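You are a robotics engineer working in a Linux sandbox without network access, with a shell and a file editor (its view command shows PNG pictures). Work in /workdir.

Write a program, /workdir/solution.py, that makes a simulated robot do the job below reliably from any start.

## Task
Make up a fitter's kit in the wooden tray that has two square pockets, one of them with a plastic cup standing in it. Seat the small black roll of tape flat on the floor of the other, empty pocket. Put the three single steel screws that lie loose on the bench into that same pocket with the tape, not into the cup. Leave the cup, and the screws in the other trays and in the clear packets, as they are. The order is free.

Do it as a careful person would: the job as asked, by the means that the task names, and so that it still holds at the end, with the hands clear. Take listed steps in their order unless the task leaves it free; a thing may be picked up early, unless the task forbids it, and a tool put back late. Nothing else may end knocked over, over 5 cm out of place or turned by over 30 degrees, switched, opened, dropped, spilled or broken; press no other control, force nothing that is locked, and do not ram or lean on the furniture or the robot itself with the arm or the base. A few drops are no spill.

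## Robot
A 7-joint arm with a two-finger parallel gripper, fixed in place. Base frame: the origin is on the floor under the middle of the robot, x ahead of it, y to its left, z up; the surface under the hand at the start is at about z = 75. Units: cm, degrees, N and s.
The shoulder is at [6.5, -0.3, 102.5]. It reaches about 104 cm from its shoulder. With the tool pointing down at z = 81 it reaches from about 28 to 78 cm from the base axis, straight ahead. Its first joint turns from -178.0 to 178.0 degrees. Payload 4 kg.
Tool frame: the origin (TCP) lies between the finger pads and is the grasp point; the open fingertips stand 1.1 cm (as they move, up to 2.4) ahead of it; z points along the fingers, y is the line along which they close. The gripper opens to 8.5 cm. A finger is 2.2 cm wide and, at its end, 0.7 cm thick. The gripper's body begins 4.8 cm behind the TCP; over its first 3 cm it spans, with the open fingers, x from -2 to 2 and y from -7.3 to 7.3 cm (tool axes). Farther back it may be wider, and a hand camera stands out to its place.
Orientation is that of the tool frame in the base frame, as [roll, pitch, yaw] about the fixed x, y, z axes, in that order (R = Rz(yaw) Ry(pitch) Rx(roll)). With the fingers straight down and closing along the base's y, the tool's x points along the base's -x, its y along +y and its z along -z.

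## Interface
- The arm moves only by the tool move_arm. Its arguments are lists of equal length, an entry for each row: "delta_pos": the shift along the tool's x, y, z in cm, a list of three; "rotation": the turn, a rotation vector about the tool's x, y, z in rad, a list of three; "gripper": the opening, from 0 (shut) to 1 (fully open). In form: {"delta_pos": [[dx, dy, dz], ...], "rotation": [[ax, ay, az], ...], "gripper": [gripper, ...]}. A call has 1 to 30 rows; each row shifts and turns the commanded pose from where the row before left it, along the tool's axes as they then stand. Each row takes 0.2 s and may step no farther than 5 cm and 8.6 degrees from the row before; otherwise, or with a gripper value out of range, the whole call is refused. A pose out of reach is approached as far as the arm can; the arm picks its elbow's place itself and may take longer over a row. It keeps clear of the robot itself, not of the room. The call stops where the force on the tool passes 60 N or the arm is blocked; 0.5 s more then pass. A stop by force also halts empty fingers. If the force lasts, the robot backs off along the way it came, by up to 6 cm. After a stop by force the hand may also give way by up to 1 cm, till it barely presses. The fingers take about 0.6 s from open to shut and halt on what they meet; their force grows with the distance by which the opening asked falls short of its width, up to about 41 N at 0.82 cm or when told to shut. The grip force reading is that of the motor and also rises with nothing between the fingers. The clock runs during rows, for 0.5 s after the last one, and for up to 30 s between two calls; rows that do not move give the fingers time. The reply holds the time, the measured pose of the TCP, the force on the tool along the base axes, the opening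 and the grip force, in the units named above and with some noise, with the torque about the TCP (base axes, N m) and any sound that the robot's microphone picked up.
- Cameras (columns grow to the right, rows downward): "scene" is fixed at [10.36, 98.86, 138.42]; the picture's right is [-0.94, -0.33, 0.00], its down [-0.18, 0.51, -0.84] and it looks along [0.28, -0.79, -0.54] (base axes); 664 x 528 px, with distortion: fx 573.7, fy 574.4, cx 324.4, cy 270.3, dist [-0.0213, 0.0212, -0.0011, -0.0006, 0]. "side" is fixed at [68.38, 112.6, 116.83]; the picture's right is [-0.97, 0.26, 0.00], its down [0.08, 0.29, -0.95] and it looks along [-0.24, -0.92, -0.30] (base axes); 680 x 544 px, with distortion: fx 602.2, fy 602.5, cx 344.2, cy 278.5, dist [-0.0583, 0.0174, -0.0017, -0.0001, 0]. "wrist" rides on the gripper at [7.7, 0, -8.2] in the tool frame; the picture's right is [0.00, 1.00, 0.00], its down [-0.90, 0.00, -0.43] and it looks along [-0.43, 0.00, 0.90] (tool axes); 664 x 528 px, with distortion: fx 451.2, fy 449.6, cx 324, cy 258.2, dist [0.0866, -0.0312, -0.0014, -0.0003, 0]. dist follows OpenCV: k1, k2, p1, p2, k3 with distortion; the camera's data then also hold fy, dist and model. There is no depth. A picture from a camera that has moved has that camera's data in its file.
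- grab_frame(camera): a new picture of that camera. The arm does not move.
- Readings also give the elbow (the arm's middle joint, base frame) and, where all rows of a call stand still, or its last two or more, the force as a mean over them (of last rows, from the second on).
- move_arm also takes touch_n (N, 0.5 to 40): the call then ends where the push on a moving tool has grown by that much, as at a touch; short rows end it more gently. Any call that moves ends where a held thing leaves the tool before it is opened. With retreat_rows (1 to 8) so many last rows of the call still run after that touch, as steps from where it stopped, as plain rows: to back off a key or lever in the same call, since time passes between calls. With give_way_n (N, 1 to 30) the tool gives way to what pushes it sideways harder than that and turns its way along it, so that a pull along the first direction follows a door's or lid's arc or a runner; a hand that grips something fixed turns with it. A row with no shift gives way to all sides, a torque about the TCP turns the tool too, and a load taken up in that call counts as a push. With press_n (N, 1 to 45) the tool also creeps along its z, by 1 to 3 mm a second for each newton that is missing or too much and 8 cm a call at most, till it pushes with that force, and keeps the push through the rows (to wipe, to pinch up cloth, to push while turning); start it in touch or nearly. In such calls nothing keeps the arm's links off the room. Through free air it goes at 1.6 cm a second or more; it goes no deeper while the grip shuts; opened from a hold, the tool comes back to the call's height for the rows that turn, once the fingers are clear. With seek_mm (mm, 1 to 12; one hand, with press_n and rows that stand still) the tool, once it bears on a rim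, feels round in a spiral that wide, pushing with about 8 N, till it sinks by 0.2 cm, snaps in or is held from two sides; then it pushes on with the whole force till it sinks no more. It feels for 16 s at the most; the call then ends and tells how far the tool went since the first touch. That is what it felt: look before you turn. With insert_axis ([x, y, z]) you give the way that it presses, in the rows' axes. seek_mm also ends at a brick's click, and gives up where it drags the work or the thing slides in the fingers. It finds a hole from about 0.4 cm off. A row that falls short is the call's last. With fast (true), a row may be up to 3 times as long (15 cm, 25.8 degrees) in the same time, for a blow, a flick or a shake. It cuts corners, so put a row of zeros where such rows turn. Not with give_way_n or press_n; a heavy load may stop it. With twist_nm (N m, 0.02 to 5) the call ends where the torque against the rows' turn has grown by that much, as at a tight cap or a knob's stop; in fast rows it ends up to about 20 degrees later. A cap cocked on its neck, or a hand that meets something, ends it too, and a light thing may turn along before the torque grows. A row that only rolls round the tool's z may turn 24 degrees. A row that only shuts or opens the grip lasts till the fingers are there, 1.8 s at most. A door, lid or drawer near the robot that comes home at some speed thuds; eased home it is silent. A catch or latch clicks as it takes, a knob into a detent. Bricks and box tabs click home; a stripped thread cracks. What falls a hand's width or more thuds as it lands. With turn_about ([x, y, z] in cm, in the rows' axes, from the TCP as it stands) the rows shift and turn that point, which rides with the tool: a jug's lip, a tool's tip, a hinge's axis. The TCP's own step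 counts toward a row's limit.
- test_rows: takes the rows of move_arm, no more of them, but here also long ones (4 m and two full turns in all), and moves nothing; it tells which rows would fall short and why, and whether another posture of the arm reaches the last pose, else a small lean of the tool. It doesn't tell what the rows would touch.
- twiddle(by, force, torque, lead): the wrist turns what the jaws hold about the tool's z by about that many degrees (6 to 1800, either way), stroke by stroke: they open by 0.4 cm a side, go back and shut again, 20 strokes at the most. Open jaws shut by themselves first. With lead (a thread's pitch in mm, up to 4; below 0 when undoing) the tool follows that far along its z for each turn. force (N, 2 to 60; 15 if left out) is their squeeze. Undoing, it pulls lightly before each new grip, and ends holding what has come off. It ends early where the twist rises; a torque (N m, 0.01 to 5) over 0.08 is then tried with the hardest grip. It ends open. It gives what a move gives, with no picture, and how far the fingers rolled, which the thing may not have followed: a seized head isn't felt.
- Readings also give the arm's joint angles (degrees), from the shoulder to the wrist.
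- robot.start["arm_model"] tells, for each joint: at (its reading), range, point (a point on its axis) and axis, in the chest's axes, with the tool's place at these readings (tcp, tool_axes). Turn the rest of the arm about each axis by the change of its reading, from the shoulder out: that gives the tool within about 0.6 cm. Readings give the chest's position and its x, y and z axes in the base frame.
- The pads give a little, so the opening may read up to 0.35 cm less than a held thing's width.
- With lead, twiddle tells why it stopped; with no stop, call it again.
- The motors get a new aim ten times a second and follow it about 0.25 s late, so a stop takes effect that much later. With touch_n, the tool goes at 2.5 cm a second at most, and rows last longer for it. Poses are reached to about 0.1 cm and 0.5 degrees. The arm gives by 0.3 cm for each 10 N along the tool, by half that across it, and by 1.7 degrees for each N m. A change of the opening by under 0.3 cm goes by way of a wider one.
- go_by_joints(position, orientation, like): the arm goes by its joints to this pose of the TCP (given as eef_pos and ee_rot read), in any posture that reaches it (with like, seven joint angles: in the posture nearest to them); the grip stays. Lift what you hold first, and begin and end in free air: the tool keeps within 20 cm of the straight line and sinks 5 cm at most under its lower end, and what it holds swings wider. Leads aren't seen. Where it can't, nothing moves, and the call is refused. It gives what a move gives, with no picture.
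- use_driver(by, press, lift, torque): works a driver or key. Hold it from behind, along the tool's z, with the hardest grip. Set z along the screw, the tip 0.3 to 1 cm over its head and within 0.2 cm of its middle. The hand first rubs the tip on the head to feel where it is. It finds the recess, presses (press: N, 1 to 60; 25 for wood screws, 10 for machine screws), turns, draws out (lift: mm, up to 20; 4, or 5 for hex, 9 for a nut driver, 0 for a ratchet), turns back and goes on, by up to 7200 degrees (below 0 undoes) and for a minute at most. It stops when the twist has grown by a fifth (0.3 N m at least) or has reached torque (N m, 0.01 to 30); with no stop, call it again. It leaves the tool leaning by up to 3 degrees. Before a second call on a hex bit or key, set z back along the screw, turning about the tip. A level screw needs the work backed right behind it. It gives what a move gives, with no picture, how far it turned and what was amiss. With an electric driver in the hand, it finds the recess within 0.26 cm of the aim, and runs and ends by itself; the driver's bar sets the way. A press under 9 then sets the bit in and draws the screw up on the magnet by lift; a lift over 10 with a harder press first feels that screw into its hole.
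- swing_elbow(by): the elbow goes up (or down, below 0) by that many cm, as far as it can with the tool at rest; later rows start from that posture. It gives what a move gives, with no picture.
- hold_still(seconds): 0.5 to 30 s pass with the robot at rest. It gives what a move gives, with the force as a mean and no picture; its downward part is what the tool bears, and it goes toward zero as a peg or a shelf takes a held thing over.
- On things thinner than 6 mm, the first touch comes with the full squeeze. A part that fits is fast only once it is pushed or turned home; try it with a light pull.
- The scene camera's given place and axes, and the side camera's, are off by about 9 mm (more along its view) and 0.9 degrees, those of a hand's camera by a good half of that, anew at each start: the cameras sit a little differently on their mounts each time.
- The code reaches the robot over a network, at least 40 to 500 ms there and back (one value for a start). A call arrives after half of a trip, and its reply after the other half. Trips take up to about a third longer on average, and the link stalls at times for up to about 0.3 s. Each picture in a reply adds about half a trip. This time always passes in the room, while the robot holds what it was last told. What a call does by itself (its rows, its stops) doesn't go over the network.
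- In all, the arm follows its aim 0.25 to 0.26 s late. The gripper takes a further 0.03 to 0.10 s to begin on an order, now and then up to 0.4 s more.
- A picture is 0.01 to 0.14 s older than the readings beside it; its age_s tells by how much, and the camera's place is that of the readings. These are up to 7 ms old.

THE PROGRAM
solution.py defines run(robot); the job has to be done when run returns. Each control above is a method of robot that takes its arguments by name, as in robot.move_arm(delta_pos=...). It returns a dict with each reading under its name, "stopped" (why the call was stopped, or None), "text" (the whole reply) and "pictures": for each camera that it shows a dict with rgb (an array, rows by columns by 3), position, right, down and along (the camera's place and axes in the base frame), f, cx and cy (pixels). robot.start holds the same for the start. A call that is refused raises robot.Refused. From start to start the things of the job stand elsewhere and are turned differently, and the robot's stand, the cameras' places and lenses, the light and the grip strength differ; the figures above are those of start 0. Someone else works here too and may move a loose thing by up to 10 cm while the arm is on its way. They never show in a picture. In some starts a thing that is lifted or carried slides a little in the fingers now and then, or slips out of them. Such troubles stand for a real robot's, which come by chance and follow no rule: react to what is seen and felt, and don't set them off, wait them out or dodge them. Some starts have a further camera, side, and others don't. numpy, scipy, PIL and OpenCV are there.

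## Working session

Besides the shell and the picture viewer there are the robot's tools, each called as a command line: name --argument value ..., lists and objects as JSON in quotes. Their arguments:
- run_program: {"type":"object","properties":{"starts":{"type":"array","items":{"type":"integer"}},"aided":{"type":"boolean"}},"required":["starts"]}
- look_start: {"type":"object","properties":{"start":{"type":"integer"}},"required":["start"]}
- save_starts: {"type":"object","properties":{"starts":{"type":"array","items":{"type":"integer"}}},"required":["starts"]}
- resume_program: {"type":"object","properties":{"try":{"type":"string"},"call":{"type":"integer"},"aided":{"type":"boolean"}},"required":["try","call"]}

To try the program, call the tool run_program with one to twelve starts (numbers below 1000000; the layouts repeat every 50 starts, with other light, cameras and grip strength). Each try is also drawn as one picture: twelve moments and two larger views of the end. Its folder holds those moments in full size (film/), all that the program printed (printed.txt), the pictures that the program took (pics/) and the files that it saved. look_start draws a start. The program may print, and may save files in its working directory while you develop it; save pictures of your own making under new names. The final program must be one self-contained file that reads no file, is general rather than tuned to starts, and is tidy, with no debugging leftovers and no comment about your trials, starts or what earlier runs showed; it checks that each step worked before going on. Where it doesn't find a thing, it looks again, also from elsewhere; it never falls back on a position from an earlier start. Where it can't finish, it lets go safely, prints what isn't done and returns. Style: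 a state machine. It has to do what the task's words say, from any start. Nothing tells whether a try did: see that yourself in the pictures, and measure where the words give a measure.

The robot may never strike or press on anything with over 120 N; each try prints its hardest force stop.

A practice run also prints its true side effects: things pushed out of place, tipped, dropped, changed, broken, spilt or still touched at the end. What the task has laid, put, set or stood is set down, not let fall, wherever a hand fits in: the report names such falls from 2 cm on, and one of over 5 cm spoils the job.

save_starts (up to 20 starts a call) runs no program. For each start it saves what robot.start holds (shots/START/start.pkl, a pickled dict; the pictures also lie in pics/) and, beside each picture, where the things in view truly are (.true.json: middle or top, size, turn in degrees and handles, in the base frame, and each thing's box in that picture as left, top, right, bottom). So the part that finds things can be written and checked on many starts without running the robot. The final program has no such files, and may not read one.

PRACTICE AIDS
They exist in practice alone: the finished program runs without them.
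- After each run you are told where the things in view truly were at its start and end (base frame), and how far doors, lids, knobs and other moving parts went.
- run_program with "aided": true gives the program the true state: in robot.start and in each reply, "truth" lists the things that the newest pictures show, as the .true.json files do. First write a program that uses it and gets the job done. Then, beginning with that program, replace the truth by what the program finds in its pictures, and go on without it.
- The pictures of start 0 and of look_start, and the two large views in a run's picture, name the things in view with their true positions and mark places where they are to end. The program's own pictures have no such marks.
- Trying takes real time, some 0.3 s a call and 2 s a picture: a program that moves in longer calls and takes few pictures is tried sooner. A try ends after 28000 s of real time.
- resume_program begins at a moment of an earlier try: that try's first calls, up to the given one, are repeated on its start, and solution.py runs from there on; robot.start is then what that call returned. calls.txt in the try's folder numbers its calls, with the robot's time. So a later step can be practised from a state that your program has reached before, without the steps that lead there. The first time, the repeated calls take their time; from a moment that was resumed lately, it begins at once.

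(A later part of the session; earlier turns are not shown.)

```bash
cd /workdir; sed -n 1,330p solution.py
```

```text
"""Make up a fitter's kit: the roll of tape and the three loose screws go into the tray's empty pocket.

The job is a state machine (class Job): each state is a method that returns the next one.
Units are cm, degrees and N. A place on the bench is a complex number, x + iy in the base frame.
Heights are counted from the level, the top of the mat that covers most of the bench.
"""
from collections import namedtuple
from itertools import combinations

import cv2
import numpy as np
from scipy.ndimage import map_coordinates, maximum_filter
from scipy.optimize import least_squares, minimize
from scipy.signal import fftconvolve
from scipy.spatial.transform import Rotation, Slerp

# The robot.
BASE_AXIS = 6 + 0j
SHOULDER_HEIGHT = 102.5
WRIST_TO_TCP = 30.95
SHORTEST_STRETCH, LONGEST_STRETCH = 27.0, 71.4
NEAREST_RADIUS = 26.0
FULL_OPENING = 8.5
FINGER_HALF_WIDTH = 1.1
UP = np.array([0.0, 0.0, 1.0])

# The things.
ROUGH_LEVEL = 75.2
SCREW_COUNT = 3
TAPE_RADIUS, HOLE_RADIUS, TAPE_HEIGHT = 2.4, 1.33, 1.8
POCKET_HALF, WALL, TRAY_BACK = 4.33, 0.78, 13.0
FLOOR_HEIGHT, RIM_HEIGHT = 0.5, 5.5
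CUP_RADIUS, CUP_HEIGHT = 3.1, 8.0

# Heights of the fingertips.
HOVER_HEIGHT, CARRY_HEIGHT, AIM_HEIGHT, LOOK_HEIGHT = 6.5, 7.6, 10.3, 11.8

# Openings: to go round a thing, to hold it, the least while it is held, the range of a sound grip, and to let it go.
Grip = namedtuple('Grip', 'round hold least sound most release')
TAPE_GRIP = Grip(6.8, 3.8, 4.3, 4.5, 5.2, 5.3)
SCREW_GRIP = Grip(2.9, 1.6, 1.68, 1.755, 1.95, 2.3)

# Stations for the hand's camera: radius, bearing, height, tilt and spin of the tool.
OVERVIEW = [(66, 62, 33, 30, 0), (42, 62, 37, 25, 0), (48, 36, 37, 25, 0), (66, 10, 35, 36, 0)]
SLANTED = [(72, 10, 21, 25, -60), (66, 14, 21, 45, 0), (58, 32, 24, 20, 45)]
FARTHER = [(60, 50, 26, 28, 0), (76, 72, 26, 35, 0), (55, 88, 33, 25, 0), (36, 52, 24, 10, 0),
           (42, 5, 37, 25, 0), (70, 36, 33, 36, 0), (60, -25, 35, 33, 0)]

Tray = namedtuple('Tray', 'place heading score cup')
Sighting = namedtuple('Sighting', 'place heading score fresh', defaults=[False])


# ---------------------------------------------------------------- geometry

def turn(degrees):
    return np.exp(1j * np.radians(degrees))


def wrap(degrees, span=360):
    return (degrees + span / 2) % span - span / 2


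def point(place, z):
    return np.stack([np.real(place), np.imag(place), np.broadcast_to(z, np.shape(place))], -1)


def place_of(p):
    return p[..., 0] + 1j * p[..., 1]


def radius(place):
    return abs(place - BASE_AXIS)


def bearing(place):
    return np.angle(place - BASE_AXIS, deg=True)


def polar(distance, degrees):
    return BASE_AXIS + distance * turn(degrees)


def tip_ahead(opening):
    """How far the fingertips stand ahead of the TCP; they swing on an arc as they shut."""
    return np.sqrt(5.75 ** 2 - (opening / 2 - 0.55) ** 2) - 3.3


def lean(heading, tilt, spin=0):
    """Fingers down and tilted toward the heading; with no spin they shut across that heading."""
    upright = Rotation.from_euler('xyz', [180, 0, heading + spin], degrees=True)
    return Rotation.from_rotvec(np.radians(tilt) * point(turn(heading - 90), 0)) * upright


def tip_pose(place, z, rotation, opening):
    """The pose of the TCP that puts the middle of the fingertips at this place and height."""
    return point(place, z) - tip_ahead(opening) * rotation.apply(UP), rotation


def stretch(pose):
    """The distance from the shoulder to the wrist."""
    wrist = pose[0] - WRIST_TO_TCP * pose[1].apply(UP)
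    return np.hypot(radius(place_of(wrist)) - 0.5, wrist[2] - SHOULDER_HEIGHT)


def least_tilt(place, z, heading, at_least=0):
    """The smallest tilt toward the heading with which the fingertips get there, or None."""
    for tilt in range(at_least, 48):
        if SHORTEST_STRETCH <= stretch(tip_pose(place, z, lean(heading, tilt), 1.8)) <= LONGEST_STRETCH:
            return tilt
    return None


# ---------------------------------------------------------------- pictures

class View:
    """A picture of the hand's camera. The mount is that camera's error: a shift and a rotation vector."""

    def __init__(self, picture, tcp, rotation, opening, mount):
        self.rgb, self.mount = picture['rgb'], mount
        self.lens = np.array([[picture['f'], 0, picture['cx']],
                              [0, picture.get('fy', picture['f']), picture['cy']], [0, 0, 1.0]])
        self.distortion = np.array(picture.get('dist', np.zeros(5)), float)
        self.origin = np.array(picture['position'], float)
        self.axes = Rotation.from_matrix(np.array([picture[k] for k in ('right', 'down', 'along')]).T).as_matrix()
        end, inner = tip_ahead(opening) + 0.1, opening / 2 - 0.1
        pad = [(1.25, inner + y, z) for y, z in ((0, end), (0.95, end), (2, end - 2.6), (2.3, -4.8), (0, -4.8))]
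        links = [(2, inner + y, z) for y in (0.3, 4.6) for z in (end - 4.6, -4.8)]
        self.fingers = [tcp + rotation.apply([(k * x, side * y, z) for x, y, z in part for k in (-1, 1)])
                        for part in (pad, links) for side in (-1, 1)]

    def camera(self):
        return (self.origin + self.axes @ self.mount[:3],
                self.axes @ Rotation.from_rotvec(self.mount[3:]).as_matrix())

    def rays(self, pixels):
        xy = cv2.undistortPoints(np.array(pixels, float).reshape(-1, 1, 2), self.lens, self.distortion)[:, 0]
        return np.c_[xy, np.ones(len(xy))]

    def land(self, rays, z):
        """Where these rays of the camera meet the level plane z."""
        origin, axes = self.camera()
        rays = rays @ axes.T
        return place_of(origin + rays * (z - origin[2]) / np.minimum(rays[:, 2:], -0.5))

    def project(self, points):
        origin, axes = self.camera()
        local = (points - origin) @ axes
        x, y = (local[..., k] / np.maximum(local[..., 2], 0.1) for k in (0, 1))
        r2 = np.minimum(x * x + y * y, 1.5)
        k1, k2, p1, p2, k3 = self.distortion
        gain = 1 + r2 * (k1 + r2 * (k2 + r2 * k3))
        u = x * gain + 2 * p1 * x * y + p2 * (r2 + 2 * x * x)
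        v = y * gain + 2 * p2 * x * y + p1 * (r2 + 2 * y * y)
        return np.stack([u, v], -1) * self.lens.diagonal()[:2] + self.lens[:2, 2]

    def unhidden(self):
        """The pixels that the fingers don't cover."""
        mask = np.ones(self.rgb.shape[:2], np.uint8)
        for part in self.fingers:
            cv2.fillConvexPoly(mask, cv2.convexHull(self.project(part).astype(np.int32)), 0)
        return mask

    def bounds(self, z):
        rows, columns = self.rgb.shape[:2]
        corners = self.land(self.rays([(0, 0), (columns, 0), (0, rows), (columns, rows)]), z)
        return complex(corners.real.min(), corners.imag.min()), complex(corners.real.max(), corners.imag.max())


def around(place, half):
    return place - half * (1 + 1j), place + half * (1 + 1j)


class Plan:
    """A view laid flat on the level plane z, with so many pixels to the cm; in a tray's frame if one is given."""

    def __init__(self, view, z, scale, bounds=None, frame=None):
        low, high = bounds or view.bounds(z)
        self.scale = scale
        xs, ys = np.arange(low.real, high.real, 1 / scale), np.arange(low.imag, high.imag, 1 / scale)
        self.places = xs[:, None] + 1j * ys
        places = frame.place + self.places * turn(frame.heading) if frame else self.places
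        pixels = view.project(point(places, z)).astype(np.float32)
        self.rgb = cv2.remap(view.rgb, pixels, None, cv2.INTER_LINEAR, borderMode=cv2.BORDER_REPLICATE)
        self.seen = cv2.remap(view.unhidden(), pixels, None, cv2.INTER_NEAREST)

    def tones(self, blur):
        """Colours on a log scale, so that differences don't depend on the light."""
        return np.log(cv2.GaussianBlur(self.rgb.astype(np.float32), (0, 0), blur * self.scale) + 20)

    def ground(self):
        """The tones with all that is as thin as a screw left out."""
        return np.log(cv2.medianBlur(self.rgb, int(1.3 * self.scale) | 1) + np.float32(20))

    def edges(self, power, blur, faint):
        """Directions of the edges as complex numbers: signed with power 1, regardless of sign with power 2."""
        dx, dy = np.gradient(self.tones(blur), 1 / self.scale, axis=(0, 1))
        slope = (dx + 1j * dy) ** power
        return slope.mean(2) / (np.abs(slope).mean(2) + faint ** power) * self.seen

    def sample(self, field, places):
        index = (places - self.places[0, 0]) * self.scale
        return map_coordinates(field, [index.real, index.imag], order=1)

    def sweep(self, field, offsets, weights=1.0):
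        """For every place, the weighted mean of the field at these offsets from it."""
        half = int(np.abs(offsets).max() * self.scale) + 2
        kernel = np.zeros((2 * half + 1, 2 * half + 1), np.asarray(weights).dtype)
        index = np.rint(half * (1 + 1j) - offsets * self.scale)
        np.add.at(kernel, (index.real.astype(int), index.imag.astype(int)), weights / len(offsets))
        return fftconvolve(field, kernel, 'same').real

    def peaks(self, score, least, apart, most):
        found = np.nonzero((score >= maximum_filter(score, int(apart * self.scale) | 1)) & (score > least))
        return sorted(zip(*found), key=lambda at: -score[at])[:most]


def circle(size):
    return size * turn(np.arange(0, 360, 3.75))


def refine(score, place, heading, step):
    """The nearby place and heading with the best score, and that score."""
    start = np.array([place.real, place.imag, heading])
    options = dict(initial_simplex=np.vstack([start, start + np.diag([step, step, 3])]), xatol=0.01, fatol=1e-4)
    best = minimize(lambda x: -score(complex(x[0], x[1]), x[2]), start, method='Nelder-Mead', options=options)
    return complex(best.x[0], best.x[1]), best.x[2], -best.fun


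def calibrate(views, mount):
    """Set the mount so that a spot seen from several stations lands on one place.

    Returns the level on which those spots lie and how many of them agree.
    """
    sift, features, pairs = cv2.SIFT_create(2500, contrastThreshold=0.02), [], []
    mount[:] = 0
    for view in views:
        keys, looks = sift.detectAndCompute(cv2.cvtColor(view.rgb, cv2.COLOR_RGB2GRAY), view.unhidden())
        if len(keys) < 10:
            continue
        rays = view.rays([key.pt for key in keys])
        for other, other_rays, other_looks in features:
            matches = [a for a, b in cv2.BFMatcher().knnMatch(looks, other_looks, k=2) if a.distance < 0.8 * b.distance]
            mine, theirs = rays[[m.queryIdx for m in matches]], other_rays[[m.trainIdx for m in matches]]
            near = np.abs(view.land(mine, ROUGH_LEVEL) - other.land(theirs, ROUGH_LEVEL)) < 3
            pairs.append((view, mine[near], other, theirs[near]))
        features.append((view, rays, looks))
    if not pairs:
        return ROUGH_LEVEL, 0

    def gaps(x):
        mount[:], z = x[:6], ROUGH_LEVEL + x[6]
        return np.concatenate([a.land(a_rays, z) - b.land(b_rays, z) for a, a_rays, b, b_rays in pairs])

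    x, spread = np.zeros(7), np.array([0.5, 0.5, 0.5, 0.012, 0.012, 0.012, 0.5])
    for scale in (1, 0.5, 0.25, 0.12, 0.06, 0.04, 0.04):
        weights = scale / (scale ** 2 + np.abs(gaps(x)) ** 2)
        x = least_squares(lambda y: np.r_[(gaps(y) * weights).view(float), y / spread], x, x_scale=spread).x
    return ROUGH_LEVEL + x[6], np.sum(np.abs(gaps(x)) < 0.1)


def tray_outline():
    """Points on the edges of the tray's rim, from the empty pocket's middle, with normals toward the pale wood."""
    middle = POCKET_HALF + WALL / 2
    rails = [(-POCKET_HALF + side * middle * 1j, TRAY_BACK + side * middle * 1j) for side in (-1, 1)]
    rails += [(side * middle - POCKET_HALF * 1j, side * middle + POCKET_HALF * 1j) for side in (-1, 1)]
    offsets, normals = [], []
    for a, b in rails:
        line = np.linspace(a, b, int(abs(b - a) * 4))
        for outward in np.array([1j, -1j]) * (b - a) / abs(b - a):
            offsets.append(line + outward * WALL / 2)
            normals.append(np.full(len(line), -outward))
    return np.concatenate(offsets), np.concatenate(normals)


def fit_tray(view, level, place, heading):
    """Fit the rim near a rough pose, and rate the cup's rim in the pocket behind."""
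    offsets, normals = tray_outline()
    plan = Plan(view, level + RIM_HEIGHT, 12, around(place, 16))
    for blur in (0.25, 0.08):
        field = plan.edges(1, blur, 0.55)
        fit = lambda p, h: np.mean(plan.sample(field, p + offsets * turn(h)) / (normals * turn(h))).real
        place, heading, score = refine(fit, place, heading, 0.2)
    score /= max(0.5, plan.sample(plan.seen, place + offsets * turn(heading)).mean())
    behind = place + (POCKET_HALF + WALL + TRAY_BACK) / 2 * turn(heading)
    plan = Plan(view, level + CUP_HEIGHT, 10, around(behind, 5.5))
    cup = plan.sweep(plan.edges(2, 0.1, 0.3), circle(CUP_RADIUS), circle(1) ** -2).max()
    return Tray(place, wrap(heading), score, cup)


def list_trays(view, level, headings):
    """The best fits of the rim in a view, near any of these headings."""
    offsets, normals = tray_outline()
    plan = Plan(view, level + RIM_HEIGHT, 4)
    field = plan.edges(1, 0.2, 0.35)
    scores = np.array([plan.sweep(field, offsets * turn(h), 1 / (normals * turn(h))) for h in headings])
    return [fit_tray(view, level, plan.places[at], headings[scores.argmax(0)[at]])
            for at in plan.peaks(scores.max(0), 0.2, 3, 3)]


def find_tray(views, level):
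    """The empty pocket of the tray that has the cup in its other pocket, or None."""
    found = [tray for view in views for tray in list_trays(view, level, np.arange(0, 360, 4))
             if tray.score > 0.55 and tray.cup > 0.6]
    return max(found, key=lambda tray: tray.score + tray.cup, default=None)


def follow_tray(view, level, tray, turned_by=8):
    """The best fit of the rim at or near a known pose."""
    found = list_trays(view, level, tray.heading + np.arange(-turned_by, turned_by + 1, 4))
    found.append(fit_tray(view, level, tray.place, tray.heading))
    return max(found, key=lambda fit: fit.score - 0.01 * abs(fit.place - tray.place))


def find_tapes(view, z, bounds=None):
    """Rings with the tape's outer and inner edge whose top lies at z, the best first."""
    plan = Plan(view, z, 14, bounds)
    soft, sharp = plan.edges(2, 0.09, 0.11), plan.edges(2, 0.07, 0.45)
    rings, weights = [circle(TAPE_RADIUS), circle(HOLE_RADIUS)], circle(1) ** -2
    score = np.min([plan.sweep(soft, ring, weights) for ring in rings], 0)
    fit = lambda p, _: sum(np.mean(plan.sample(sharp, p + ring) * weights).real for ring in rings)
    return [Sighting(refine(fit, plan.places[at], 0, 0.1)[0], 0, score[at]) for at in plan.peaks(score, 0.3, 3, 3)]


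def steel_map(plan):
    """How much whiter or greyer than its ground each spot is, and how much it differs from it at all."""
    here, ground = plan.tones(0.035), plan.ground()
    whiter = here.min(2) - ground.min(2)
    greyer = np.ptp(ground, axis=2) - np.ptp(here, axis=2)
    unshaded = np.clip(2 - 2 * (ground.max(2) - here.max(2)), 0, 1)
    steel = np.maximum(np.maximum(whiter, 1.2 * greyer * unshaded), 0)
```

```bash
cd /workdir; sed -n 330,640p solution.py
```

```text
    steel = np.maximum(np.maximum(whiter, 1.2 * greyer * unshaded), 0)
    return steel / (steel + 0.5), np.abs(here - ground).mean(2)


def change_map(plan, earlier):
    """How much each spot stands out from its ground with a colour that an earlier plan doesn't show close to it."""
    now, before = plan.tones(0.05), earlier.tones(0.05)
    ground = plan.ground()
    before += cv2.GaussianBlur(ground - earlier.ground(), (0, 0), plan.scale)
    change = np.linalg.norm(now - ground, axis=2) * earlier.seen
    for shift in [(a, b) for a in (-3, -1, 0, 1, 3) for b in (-3, -1, 0, 1, 3)]:
        change = np.minimum(change, np.linalg.norm(now - np.roll(before, shift, (0, 1)), axis=2))
    return change / (change + 0.15), change


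def find_screws(view, z, bounds=None, earlier=None, lone=True):
    """Bars of a screw's size at the height z, the best first.

    They are told by their steel colour or, given an earlier view from the same station, by being new.
    They must lie clear of other things or, if they need not be lone, be without any tint, which takes a close view.
    """
    bounds = bounds or view.bounds(z)
    plan = Plan(view, z, 14, bounds)
    signal, clutter = change_map(plan, Plan(earlier, z, 14, bounds)) if earlier else steel_map(plan)
    if not lone:
        signal *= np.clip(2.5 - 5 * np.ptp(plan.tones(0.035), axis=2), 0, 1)
    piece = (np.linspace(-0.27, 0.27, 7)[:, None] + np.array([-0.07j, 0, 0.07j])).ravel()
    thirds = np.array([-0.58, 0, 0.58])
    beside = np.r_[thirds + 0.6j, thirds - 0.6j, -1.4, 1.4]
    headings, scores = np.arange(0, 180, 12), []
    for heading in headings:
        mean = plan.sweep(signal, piece * turn(heading)).astype(np.float32)
        on, off = ([np.roll(mean, (-round(d.real), -round(d.imag)), (0, 1))
                    for d in offsets * turn(heading) * plan.scale] for offsets in (thirds, beside))
        scores.append((np.min(on, 0) + np.mean(on, 0)) / 2 - np.max(off, 0))
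    score = np.max(scores, 0) - 3 * lone * plan.sweep(clutter, np.r_[circle(1.3), circle(1.6), circle(1.9)])
    score *= cv2.erode(plan.seen, np.ones((15, 15), np.uint8))
    best = np.argmax(scores, 0)

    body = (thirds[:, None] + piece).ravel()
    halo = np.r_[body + 0.45j, body - 0.45j, np.tile(np.r_[piece / 2 - 1.12, piece / 2 + 1.12], 2)]
    signal, tone = cv2.GaussianBlur(signal, (0, 0), 0.8), plan.tones(0.1).mean(2)
    mean_of = lambda field, offsets, p, h: plan.sample(field, p + offsets * turn(h)).mean()
    found = []
    for at in plan.peaks(score, 0.02, 1.5, 12):
        place, heading, _ = refine(lambda p, h: mean_of(signal, body, p, h) - mean_of(signal, halo, p, h),
                                   plan.places[at], headings[best[at]], 0.1)
        left, right = (mean_of(tone, body + side, place, heading) for side in (0.7j, -0.7j))
        on_an_edge = 0.2 * abs(left - right) if lone and not earlier else 0
        found.append(Sighting(place, heading, score[at] - on_an_edge, bool(earlier)))
    return sorted(found, key=lambda screw: -screw.score)


def rate_lanes(view, level, place, headings, length):
    """For each heading, how much of a lane through the place, and of its far end, doesn't look like open ground."""
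    plan = Plan(view, level, 8, around(place, length + 6))
    tones, distance = plan.tones(0.3), np.abs(plan.places - place)
    strange = np.where(plan.seen, np.abs(tones - np.median(tones[distance < 2], 0)).max(2) > 0.45, 0.3)
    strange *= (1 - strange[distance < 4].mean()) ** 3      # colour tells little on patterned ground
    thin = 8.0 * plan.seen * (np.abs(plan.tones(0.06) - plan.ground()).max(2) > 0.2) * (distance > 1.1)
    lane = (np.arange(-length - 2, 4, 0.2)[:, None] + 1j * np.arange(-2.4, 2.5, 0.2)).ravel()
    parts = lane, lane[np.abs(lane + length) < 2.4]
    return [sum(plan.sample(strange + thin, place + part * turn(heading)).mean() for part in parts)
            for heading in headings]


def new_bar_map(plan, earlier):
    """For every place, how clearly a thin pale bar lies there that an earlier plan doesn't show."""
    disc = cv2.getStructuringElement(cv2.MORPH_ELLIPSE, (9, 9))
    now, before = (cv2.morphologyEx(each.tones(0.04).min(2), cv2.MORPH_TOPHAT, disc) for each in (plan, earlier))
    gain = np.clip(now - cv2.dilate(before, np.ones((5, 5), np.uint8)), 0, 0.3)
    bar = (np.linspace(-0.6, 0.6, 13)[:, None] + np.array([-0.04j, 0.04j])).ravel()
    return np.max([plan.sweep(gain, bar * turn(heading)) for heading in range(0, 180, 12)], 0)


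# ---------------------------------------------------------------- the hand

class Hindered(Exception):
    """A move through free air didn't get where it should."""


class Dropped(Exception):
    """The held thing has left the fingers."""


class Hand:
    def __init__(self, robot):
        self.robot, self.asked, self.load, self.mount = robot, FULL_OPENING, None, np.zeros(6)
        self.read(robot.start)

    def read(self, reply):
        self.tcp = np.array(reply['eef_pos'], float)
        self.rotation = Rotation.from_euler('xyz', reply['ee_rot'], degrees=True)
        self.opening, self.stopped = reply['opening'], reply.get('stopped')
        if self.load and self.opening < self.load.least:
            self.load = None
            raise Dropped

    @property
    def tip(self):
        return self.tcp + tip_ahead(self.opening) * self.rotation.apply(UP)

    def send(self, poses, step, rests=0, **options):
        """Go through these poses in straight lines. At a stop, wait there to feel whether the load is still held."""
        shifts, turns, tcp, rotation = [], [], self.tcp, self.rotation
        for goal, facing in poses:
            twist = (rotation.inv() * facing).as_rotvec()
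            rows = int(max(np.linalg.norm(goal - tcp) / step, np.degrees(np.linalg.norm(twist)) / 8)) + 1
            for _ in range(rows):
                shifts.append(rotation.inv().apply((goal - tcp) / rows).tolist())
                turns.append((twist / rows).tolist())
                rotation = rotation * Rotation.from_rotvec(twist / rows)
            tcp = goal
        shifts, turns = shifts + [[0, 0, 0]] * rests, turns + [[0, 0, 0]] * rests
        for first in range(0, len(shifts), 30):
            part = slice(first, first + 30)
            self.read(self.robot.move_arm(delta_pos=shifts[part], rotation=turns[part],
                                          gripper=[self.asked / FULL_OPENING] * len(shifts[part]), **options))
            if self.stopped:
                if self.load:
                    self.read(dict(self.robot.hold_still(seconds=0.5), stopped=self.stopped))
                break

    def move(self, *poses, step=4.0):
        """Go through free air and check the arrival."""
        for _ in range(3):
            self.send(poses, step)
            if np.linalg.norm(self.tcp - poses[-1][0]) < 0.8:
                return
            poses = poses[np.argmin([np.linalg.norm(self.tcp - pose[0]) for pose in poses]):]
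            if self.stopped and 'left the tool' not in self.stopped:
                break
        raise Hindered

    def feel(self, pose, step):
        """Go gently toward the pose and stop at a touch."""
        self.send([pose], step, touch_n=2.5)

    def rise(self, z):
        """Bring the fingertips up to z, drawing in as far as the reach asks."""
        if self.tip[2] < z - 0.3:
            tcp = self.tcp + (z - self.tip[2]) * UP
            while stretch((tcp, self.rotation)) > LONGEST_STRETCH and radius(place_of(tcp)) > 40:
                tcp -= point(0.5 * turn(bearing(place_of(tcp))), 0)
            self.move((tcp, self.rotation), step=2.5)

    def swing(self, pose, step=4.0):
        """Go to the pose on an arc round the base."""
        start, end = (np.array([radius(place_of(p)), bearing(place_of(p)), p[2]]) for p in (self.tcp, pose[0]))
        facing = Slerp([0, 1], Rotation.concatenate([self.rotation, pose[1]]))
        count = int(abs(end[1] - start[1]) / 10) + 1
        stages = [(start + (end - start) * share, facing(share)) for share in np.linspace(0, 1, count + 1)[1:]]
        self.move(*[(point(polar(r, b), z), rotation) for (r, b, z), rotation in stages], step=step)

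    def unfold(self, pose):
        """Go to the pose with the elbow up and the last joint in the middle of its range."""
        try:
            self.read(self.robot.go_by_joints(
                position=pose[0].tolist(), orientation=pose[1].as_euler('xyz', degrees=True).tolist(),
                like=[float(bearing(place_of(pose[0]))), 15, 0, 85, 0, 55, 0]))
        except self.robot.Refused:
            self.swing(pose)

    def set_opening(self, opening):
        self.asked = opening
        self.send([(self.tcp, self.rotation)], 1, rests=2)

    def take(self, grip, lenient):
        """Shut the fingers, and tell whether what they hold has the right width."""
        self.set_opening(grip.hold)
        self.load = grip if (grip.least if lenient else grip.sound) < self.opening < grip.most else None
        return self.load is not None

    def release(self):
        """Open a little, and wait till the fingers have done so."""
        self.load, self.asked = None, self.load.release
        self.send([(self.tcp + 0.1 * UP, self.rotation)], 1, rests=2)
        for _ in range(3):
            if self.opening < self.asked - 0.15:
                self.read(self.robot.hold_still(seconds=0.5))

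    def look(self):
        """Let the arm settle and take a picture."""
        self.read(self.robot.hold_still(seconds=0.8))
        picture = self.robot.grab_frame(camera='wrist')['pictures']['wrist']
        return View(picture, self.tcp, self.rotation, self.opening, self.mount)


# ---------------------------------------------------------------- the job

class Job:
    def __init__(self, robot):
        self.hand = Hand(robot)
        self.level = ROUGH_LEVEL
        self.first_views = {}       # station -> the first view from there
        self.tray = None
        self.pocket_plan = None     # the pocket as it was last seen from above
        self.tape_spot = None       # where in the pocket the tape is seated
        self.screws_in_pocket = 0
        self.left_inside = False    # whether the last thing left the fingers deep in the pocket
        self.sightings = []         # where the kind of thing that is next may lie, the best first
        self.in_vain = []           # places where it was sought in vain, once for each time
        self.losses = []            # places where one went missing
        self.target = self.target_view = self.missed_at = None
        self.tilt = self.tape_offset = 0
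        self.searches = self.misses = self.drags = self.balks = self.hindrances = 0

    def run(self):
        state = self.survey
        for _ in range(250):
            try:
                state = state()
            except Dropped:
                state = self.after_drop
            except (Hindered, self.hand.robot.Refused):
                state = self.after_hindrance
            if state is None:
                break
        self.finish()

    @property
    def tape_is_next(self):
        return self.tape_spot is None

    @property
    def touched(self):
        """Whether the fingers have been at the target already."""
        return self.misses > 0 or self.drags > 0

    def in_tray_frame(self, place):
        return (place - self.tray.place) / turn(self.tray.heading)

    def in_pocket(self, place, margin=0.0):
        local = self.in_tray_frame(place)
        return max(abs(local.real), abs(local.imag)) < POCKET_HALF + margin

    def in_tray(self, place, margin=0.0):
        local, wall = self.in_tray_frame(place), WALL + margin
        return -POCKET_HALF - wall < local.real < TRAY_BACK + wall and abs(local.imag) < POCKET_HALF + wall

    def hand_is_inside(self):
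        return self.in_pocket(place_of(self.hand.tip), -1) and self.hand.tip[2] < self.level + RIM_HEIGHT - 1.5

    def pocket_pose(self, along, height, tilt, opening):
        """A pose on the tray's middle line; along counts from the pocket's middle toward the cup."""
        place = self.tray.place + along * turn(self.tray.heading)
        way = bearing(self.tray.place)
        heading = way + wrap(self.tray.heading - way, 90)
        return tip_pose(place, self.level + height, lean(heading, tilt), opening)

    def pocket_tilt(self, along):
        """The least tilt with which the hand gets in and out of the pocket there."""
        for tilt in range(6, 32):
            if stretch(self.pocket_pose(along, CARRY_HEIGHT, tilt, 1.8)) <= LONGEST_STRETCH:
                return tilt
        raise Hindered

    def update_tray(self, view, turned_by=8):
        tray = follow_tray(view, self.level, self.tray, turned_by)
        if tray.score > 0.55:
            self.tray = tray

    def go_over(self, pose, opening=FULL_OPENING):
        self.hand.rise(self.level + AIM_HEIGHT)
        self.hand.asked = opening
        self.hand.swing(pose)

    def visit(self, stations):
        """Take a view from each station."""
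        self.hand.rise(self.level + 22)
        self.hand.asked, views = FULL_OPENING, {}
        for station in stations:
            distance, way, height, tilt, spin = station
            pose = point(polar(distance, way), ROUGH_LEVEL + height), lean(way, tilt, spin)
            if not views:
                self.hand.unfold(pose)
            self.hand.swing(pose)
            views[station] = self.hand.look()
            self.first_views.setdefault(station, views[station])
        return views

    def detect(self, view, bounds=None, **options):
        """Sightings of the kind of thing that is next, as far as they can be meant."""
        if self.tape_is_next:
            found = find_tapes(view, self.level + TAPE_HEIGHT - 0.1, bounds)
        else:
            found = [s for s in find_screws(view, self.level + 0.1, bounds, **options) if not self.in_tray(s.place)]
        return [s for s in found if radius(s.place) > NEAREST_RADIUS
                and least_tilt(s.place, self.level + LOOK_HEIGHT, bearing(s.place)) is not None]

    def recognise(self, view, expected):
        """What a close view shows at or near the expected place, or None. A screw that has moved needn't be lone."""
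        off = lambda sighting: abs(sighting.place - expected.place)

        def plausible(reach, likely, sure, **options):
            return [s for s in self.detect(view, around(expected.place, 12), **options)
                    if off(s) < reach and s.score > (likely if off(s) < 0.8 else sure)]

        if self.tape_is_next:
            return min(plausible(12, 0.45, 0.6), key=off, default=None)
        found = plausible(3 if expected.fresh else 12, 0.15, 0.22)
        if not found and (expected.fresh or self.touched):
            found = plausible(3 if self.touched else 0.8, 0.09, 0.16, lone=False)[:1]
        return min(found, key=off, default=None)

    def new_screws(self, views):
        """Bars that have turned up near a loss. Two views must agree, and the poorer one gives the score."""
        found = [(station, sighting) for station, view in views.items() if self.first_views[station] is not view
                 for place in self.losses
                 for sighting in self.detect(view, around(place, 11), earlier=self.first_views[station])]
        return [a._replace(score=min(a.score, b.score))
```

```bash
cd /workdir; sed -n 640,930p solution.py
```

```text
        return [a._replace(score=min(a.score, b.score))
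                for (here, a), (there, b) in combinations(found, 2) if here != there and abs(a.place - b.place) < 0.6]

    def trust(self, sighting):
        """A sighting's score, weighed by whether it is new and by what was tried there."""
        return sighting.score + 0.05 * sighting.fresh - 0.12 * sum(abs(sighting.place - p) < 1 for p in self.in_vain)

    def list_sightings(self, views):
        found = [sighting for view in views.values() for sighting in self.detect(view)]
        if not self.tape_is_next:
            found += self.new_screws(views)
        least = (0.66 if self.tape_is_next else 0.3) - 0.05 * min(self.searches, 2)
        self.sightings = []
        for sighting in sorted(found, key=self.trust, reverse=True):
            if self.trust(sighting) > least and all(abs(sighting.place - s.place) > 1.2 for s in self.sightings):
                self.sightings.append(sighting)

    # The states.

    def survey(self):
        """Look the bench over, calibrate the camera, and find the tray and the tape."""
        for stations in (OVERVIEW + SLANTED, FARTHER):
            self.visit(stations)
            self.level, agreeing = calibrate(list(self.first_views.values()), self.hand.mount)
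            self.tray = find_tray(self.first_views.values(), self.level)
            if self.tray and agreeing > 100:
                self.list_sightings(self.first_views)
                return self.choose
        print('The tray with the cup was not found.')
        return None

    def search(self):
        """Look for the next thing afresh, from more stations if that was in vain before."""
        if self.searches == 4:
            return None
        self.searches += 1
        self.list_sightings(self.visit(OVERVIEW + SLANTED + (FARTHER if self.searches > 1 else [])))
        return self.choose

    def choose(self):
        if not self.tape_is_next and self.screws_in_pocket == SCREW_COUNT:
            return None
        if not self.sightings:
            return self.search
        self.target = self.sightings.pop(0)
        self.misses = self.drags = self.balks = 0
        return self.inspect

    def inspect(self):
        """Measure the target from close above, and decide how to take it."""
        expected, way = self.target, bearing(self.target.place)
        if self.tape_is_next and self.in_pocket(expected.place):
            return self.check_pocket
        if self.misses > 5 or self.drags > 9:
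            self.in_vain += [expected.place] * 2
            return self.choose
        place, z = expected.place - 2 * turn(way), self.level + LOOK_HEIGHT
        tilt = least_tilt(place, z, way, 20 if radius(place) > 40 else 8)
        self.go_over(tip_pose(place, z, lean(way, tilt or 0), FULL_OPENING))
        self.target_view = self.hand.look()
        nearest = self.recognise(self.target_view, expected)
        if nearest:
            self.target = nearest._replace(fresh=expected.fresh)
            self.sightings = [s for s in self.sightings if abs(s.place - nearest.place) > 1.2]
            if abs(nearest.place - expected.place) > 5:
                return self.inspect
        elif not (expected.fresh and expected.score > 0.21) or self.touched:
            self.in_vain.append(expected.place)
            if not expected.fresh:
                self.losses.append(expected.place)
            return self.search if self.touched else self.choose
        if self.tape_is_next:
            return self.grip_tape
        too_far = least_tilt(self.target.place, self.level + HOVER_HEIGHT, way) != 0
        awkward = self.missed_at is not None and abs(self.target.place - self.missed_at) < 1
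        return self.drag_screw if (too_far or awkward) and self.drags < 7 else self.pinch_screw

    def grip_tape(self):
        """Grip the roll from outside, tilted as the hand will be in the pocket. Each miss tries another way round."""
        place, way = self.target.place, bearing(self.target.place)
        options = [(way + swerve, least_tilt(place, self.level + HOVER_HEIGHT, way + swerve, self.pocket_tilt(0)))
                   for swerve in (0, -45, 45, -80, 80)]
        options = [(heading, tilt) for heading, tilt in options if tilt is not None]
        if not options:
            self.in_vain += [place] * 2
            return self.choose
        heading, self.tilt = options[self.misses % len(options)]
        pose_at = lambda height: tip_pose(place + 0.5 * turn(heading), self.level + height,
                                          lean(heading, self.tilt), 2 * TAPE_RADIUS)
        self.hand.asked = TAPE_GRIP.round
        self.hand.move(pose_at(HOVER_HEIGHT))
        self.hand.feel(pose_at(0.8), 0.5)
        astride = self.hand.tcp[2] < pose_at(1.3 + 0.3 * self.misses)[0][2]
        return self.lift(astride and self.hand.take(TAPE_GRIP, self.misses > 2), TAPE_GRIP, pose_at(HOVER_HEIGHT))

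    def pinch_screw(self):
        """Feel for the ground and pinch the screw from end to end, which needs only a light grip."""
        place, way = self.target.place, bearing(self.target.place)
        tilt = least_tilt(place, self.level + HOVER_HEIGHT, way) or 0
        rotation = lean(way, tilt, wrap(self.target.heading + 90 - way, 180))
        pose_at = lambda height: tip_pose(place, self.level + height, rotation, SCREW_GRIP.round)
        self.hand.asked = SCREW_GRIP.round
        self.hand.move(pose_at(HOVER_HEIGHT))
        self.hand.feel(pose_at(0.8), 0.5)
        if not self.hand.stopped:
            self.hand.feel(pose_at(-0.8), 0.2)
        grounded = self.hand.tip[2] < self.level + (1.2 if self.target.fresh else 0.5) + 0.03 * tilt
        if grounded and (self.misses or self.hand.tip[2] > self.level + 0.12):
            self.hand.set_opening(2.1)      # off whatever lies beside the screw
            self.hand.feel((self.hand.tcp - 0.4 * UP, self.hand.rotation), 0.1)
        held = grounded and self.hand.take(SCREW_GRIP, self.misses > 2)
        self.missed_at = None if held else place
        return self.lift(held, SCREW_GRIP, pose_at(HOVER_HEIGHT))

    def lift(self, held, grip, pose):
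        """Come up with the thing, or without it to try again."""
        if not held:
            self.misses += 1
            self.hand.set_opening(grip.round)
        self.hand.move(pose, step=1.5)
        return self.carry if held else self.inspect

    def drag_screw(self):
        """Draw a screw along a free lane with the shut fingertips, to open ground where the upright hand reaches."""
        place, way = self.target.place, bearing(self.target.place)
        length = np.clip(radius(place) - 68.5, 2.5, 8)
        tilts = {heading: least_tilt(place + 3 * turn(heading), self.level + HOVER_HEIGHT, heading)
                 for heading in way + np.arange(-180, 180, 15)
                 if radius(place - length * turn(heading)) < max(68, radius(place) - 0.65 * length)}
        headings = np.array([heading for heading, tilt in tilts.items() if tilt is not None
                             and not any(self.in_tray(place + along * turn(heading), 2) for along in (3, -length))])
        self.drags, self.missed_at = self.drags + 1, None
        if not len(headings):
            return self.pinch_screw
        too_far = np.maximum(radius(place - length * turn(headings)) - 66, 0)
        heading = headings[np.argmin(rate_lanes(self.target_view, self.level, place, headings, length) + too_far / 30)]
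        tilt, ahead = tilts[heading], turn(heading)
        rotation = lean(heading, tilt, 180 if abs(heading - way) > 90 else 0)
        to_middle = FINGER_HALF_WIDTH * turn(tilt)
        pose_at = lambda height: tip_pose(place + (1.8 + to_middle.real) * ahead,
                                          self.level + height + to_middle.imag, rotation, 0.1)
        self.hand.asked = 0.1
        self.hand.move(pose_at(HOVER_HEIGHT))
        self.hand.feel(pose_at(0.8), 0.5)
        if not self.hand.stopped:
            self.hand.feel(pose_at(-0.8), 0.2)
        if self.hand.tcp[2] < pose_at(0.5)[0][2]:
            self.hand.send([(self.hand.tcp - point((length + 1.2) * ahead, 0), rotation)], 0.6, press_n=2)
            self.target = self.target._replace(place=place - length * ahead, fresh=False)
        else:
            self.drags += 3
        self.hand.move((self.hand.tcp + point(0.6 * ahead, 2), rotation), step=1.5)
        return self.inspect

    def release_spot(self):
        """Where along the tray the fingertips let go: the tape toward the near wall, the screws away from the tape."""
        if self.tape_is_next:
            return np.clip(-1.3 - self.tape_offset, -1.5, 0.5)
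        return 2.9 - 0.2 * self.screws_in_pocket if self.tape_spot.real < 1 else -1.2

    def carry(self):
        """Carry the thing low, round the base, to just short of the tray and then above it."""
        hand, opening = self.hand, self.hand.opening
        self.tape_offset = -0.5
        needed = self.pocket_tilt(max(self.release_spot(), 0))
        self.tilt = max(needed, min(self.tilt, 22)) if self.tape_is_next else needed
        gate = self.pocket_pose(-12, CARRY_HEIGHT, self.tilt, opening)
        hand.rise(self.level + CARRY_HEIGHT)
        way = bearing(place_of(hand.tip))
        hand.move((point(polar(radius(place_of(gate[0])), way), gate[0][2]), lean(way, self.tilt)), step=3.5)
        hand.swing(gate, step=3.5)
        return self.aim

    def aim(self):
        """Make sure of where the tray is, and of how the tape sits in the fingers."""
        hand = self.hand
        hand.move(self.pocket_pose(-11, AIM_HEIGHT, 35, hand.opening), step=3)
        view = hand.look()
        tray = follow_tray(view, self.level, self.tray)
        if tray.score < (0.4 if self.balks else 0.55) or abs(tray.place - self.tray.place) > 2.5:
            hand.move(self.pocket_pose(-8 - 2 * self.balks, 22 + 3 * self.balks, 38, hand.opening))
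            self.update_tray(hand.look(), 60)
            self.balks += 1
            return self.aim if self.balks < 4 else None
        self.tray = tray
        if self.tape_is_next:
            tip = place_of(hand.tip)
            for tape in find_tapes(view, hand.tip[2] + 0.9, around(tip, 4.5))[:1]:
                self.tape_offset = ((tape.place - tip) / turn(tray.heading)).real
        return self.set_down

    def set_down(self):
        """Go down into the pocket till something touches, and let go there."""
        hand, along = self.hand, self.release_spot()
        self.tilt = max(self.tilt, self.pocket_tilt(along))
        opening = hand.opening
        pose_at = lambda height: self.pocket_pose(along, height, self.tilt, opening)
        clearance = 0.8 if self.tape_is_next else 0.15 + FINGER_HALF_WIDTH * np.sin(np.radians(self.tilt))
        way_in = ([(0, CARRY_HEIGHT), (0.8 * along, 5.9)] if self.tape_is_next
                  else [(-2, CARRY_HEIGHT - 0.5), (-1, 5), (0.8 * along, 4)])
        hand.move(*[self.pocket_pose(*spot, self.tilt, opening) for spot in way_in], step=2.2)
        hand.feel(pose_at(FLOOR_HEIGHT + clearance), 0.5)
        short = hand.tip[2] - (self.level + FLOOR_HEIGHT + clearance)
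        self.left_inside = self.hand_is_inside()
        if short > 1.1 + 0.6 * self.balks or not self.left_inside:
            self.balks += 1
            hand.move(pose_at(CARRY_HEIGHT), step=2)
            return self.aim if self.balks < 4 else None
        hand.release()
        hand.move(pose_at(CARRY_HEIGHT), step=2)
        return self.check_pocket

    def check_pocket(self):
        """Look into the pocket: is the tape flat on its floor, and has the screw come in?

        One screw can hide another, so a screw also counts if the fingers felt it till they were deep in the pocket.
        """
        self.go_over(self.pocket_pose(-1.5, LOOK_HEIGHT + 1, max(30, self.pocket_tilt(0)), FULL_OPENING))
        view, floor, brought_tape = self.hand.look(), self.level + FLOOR_HEIGHT, self.tape_is_next
        self.update_tray(view)
        plan = Plan(view, floor + 0.2, 14, around(0, 6), self.tray)
        earlier, self.pocket_plan = self.pocket_plan, plan
        tapes = find_tapes(view, floor + TAPE_HEIGHT, around(self.tray.place, 6.5))
        seated = [tape for tape in tapes if tape.score > 0.6 and self.in_pocket(tape.place, -2)]
        self.tape_spot = self.in_tray_frame(seated[0].place) if seated else None
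        if not brought_tape:
            inside = np.maximum(np.abs(plan.places.real), np.abs(plan.places.imag)) < POCKET_HALF - 0.2
            if not self.left_inside and new_bar_map(plan, earlier)[inside].max() < 0.13:
                return self.search
            self.screws_in_pocket, self.searches = self.screws_in_pocket + 1, 0
        if not seated:
            return self.search
        if not self.left_inside:
            print(f'Not set down: {"the tape" if brought_tape else "a screw"} slipped and fell into the pocket.')
        if brought_tape:
            self.in_vain, self.losses, self.searches = [], [], 0
            self.list_sightings(self.first_views)
        return self.choose

    def after_drop(self):
        """Look for what has slipped out, beginning below the fingers."""
        place, self.in_vain, self.searches = place_of(self.hand.tip), [], 0
        self.losses.append(place)
        self.left_inside = self.hand_is_inside()
        self.hand.rise(self.level + CARRY_HEIGHT)
        if self.in_pocket(place, 2):
            return self.check_pocket
        if not self.tape_is_next:
            return self.search
        self.target, self.misses, self.balks = Sighting(place, 0, 1), 0, 0
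        return self.inspect

    def after_hindrance(self):
        """Get clear and take up the job again."""
        self.hindrances += 1
        if self.hindrances > 4:
            return None
        self.hand.rise(self.level + LOOK_HEIGHT)
        if self.tray is None:
            return self.survey
        return self.carry if self.hand.load else self.search

    def finish(self):
        """Put back what is still held, take the hand clear, and tell what isn't done."""
        hand = self.hand
        try:
            if hand.load:
                place, way = self.target.place, bearing(self.target.place)
                rotation = lean(way, least_tilt(place, self.level + AIM_HEIGHT, way) or 0)
                self.go_over(tip_pose(place, self.level + AIM_HEIGHT, rotation, hand.opening), hand.asked)
                hand.feel(tip_pose(place, self.level, rotation, hand.opening), 0.4)
                hand.release()
            hand.rise(self.level + 22)
        except (Dropped, Hindered, hand.robot.Refused):
            print('The hand could not be taken clear.')
        if self.tape_is_next:
            print('Not done: the tape is not seated in the pocket.')
        if self.screws_in_pocket < SCREW_COUNT:
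            print(f'Not done: only {self.screws_in_pocket} of {SCREW_COUNT} screws are in the pocket.')


def run(robot):
    Job(robot).run()
```

```bash
cd /workdir; ls runs/028_start28/pics | grep png | head -16; python3 - <<'E'
from PIL import Image
import glob
rows=[]
for s in (23,28):
    fs=sorted(glob.glob(f'runs/028_start{s}/pics/*_wrist.png'))
    fs=fs[8:11]
    print(fs)
    rows.append([Image.open(f).resize((498,396)) for f in fs])
im=Image.new('RGB',(498*3,396*2))
for j,r in enumerate(rows):
    for i,a in enumerate(r): im.paste(a,(i*498,j*396))
im.save('/tmp/tape_moves.png')
E
```

```text
000_scene.png
000_side.png
000_wrist.png
005_wrist.png
009_wrist.png
013_wrist.png
017_wrist.png
020_wrist.png
024_wrist.png
028_wrist.png
032_wrist.png
043_wrist.png
047_wrist.png
060_wrist.png
072_wrist.png
076_wrist.png
['runs/028_start23/pics/032_wrist.png', 'runs/028_start23/pics/043_wrist.png', 'runs/028_start23/pics/047_wrist.png']
['runs/028_start28/pics/032_wrist.png', 'runs/028_start28/pics/043_wrist.png', 'runs/028_start28/pics/047_wrist.png']
```

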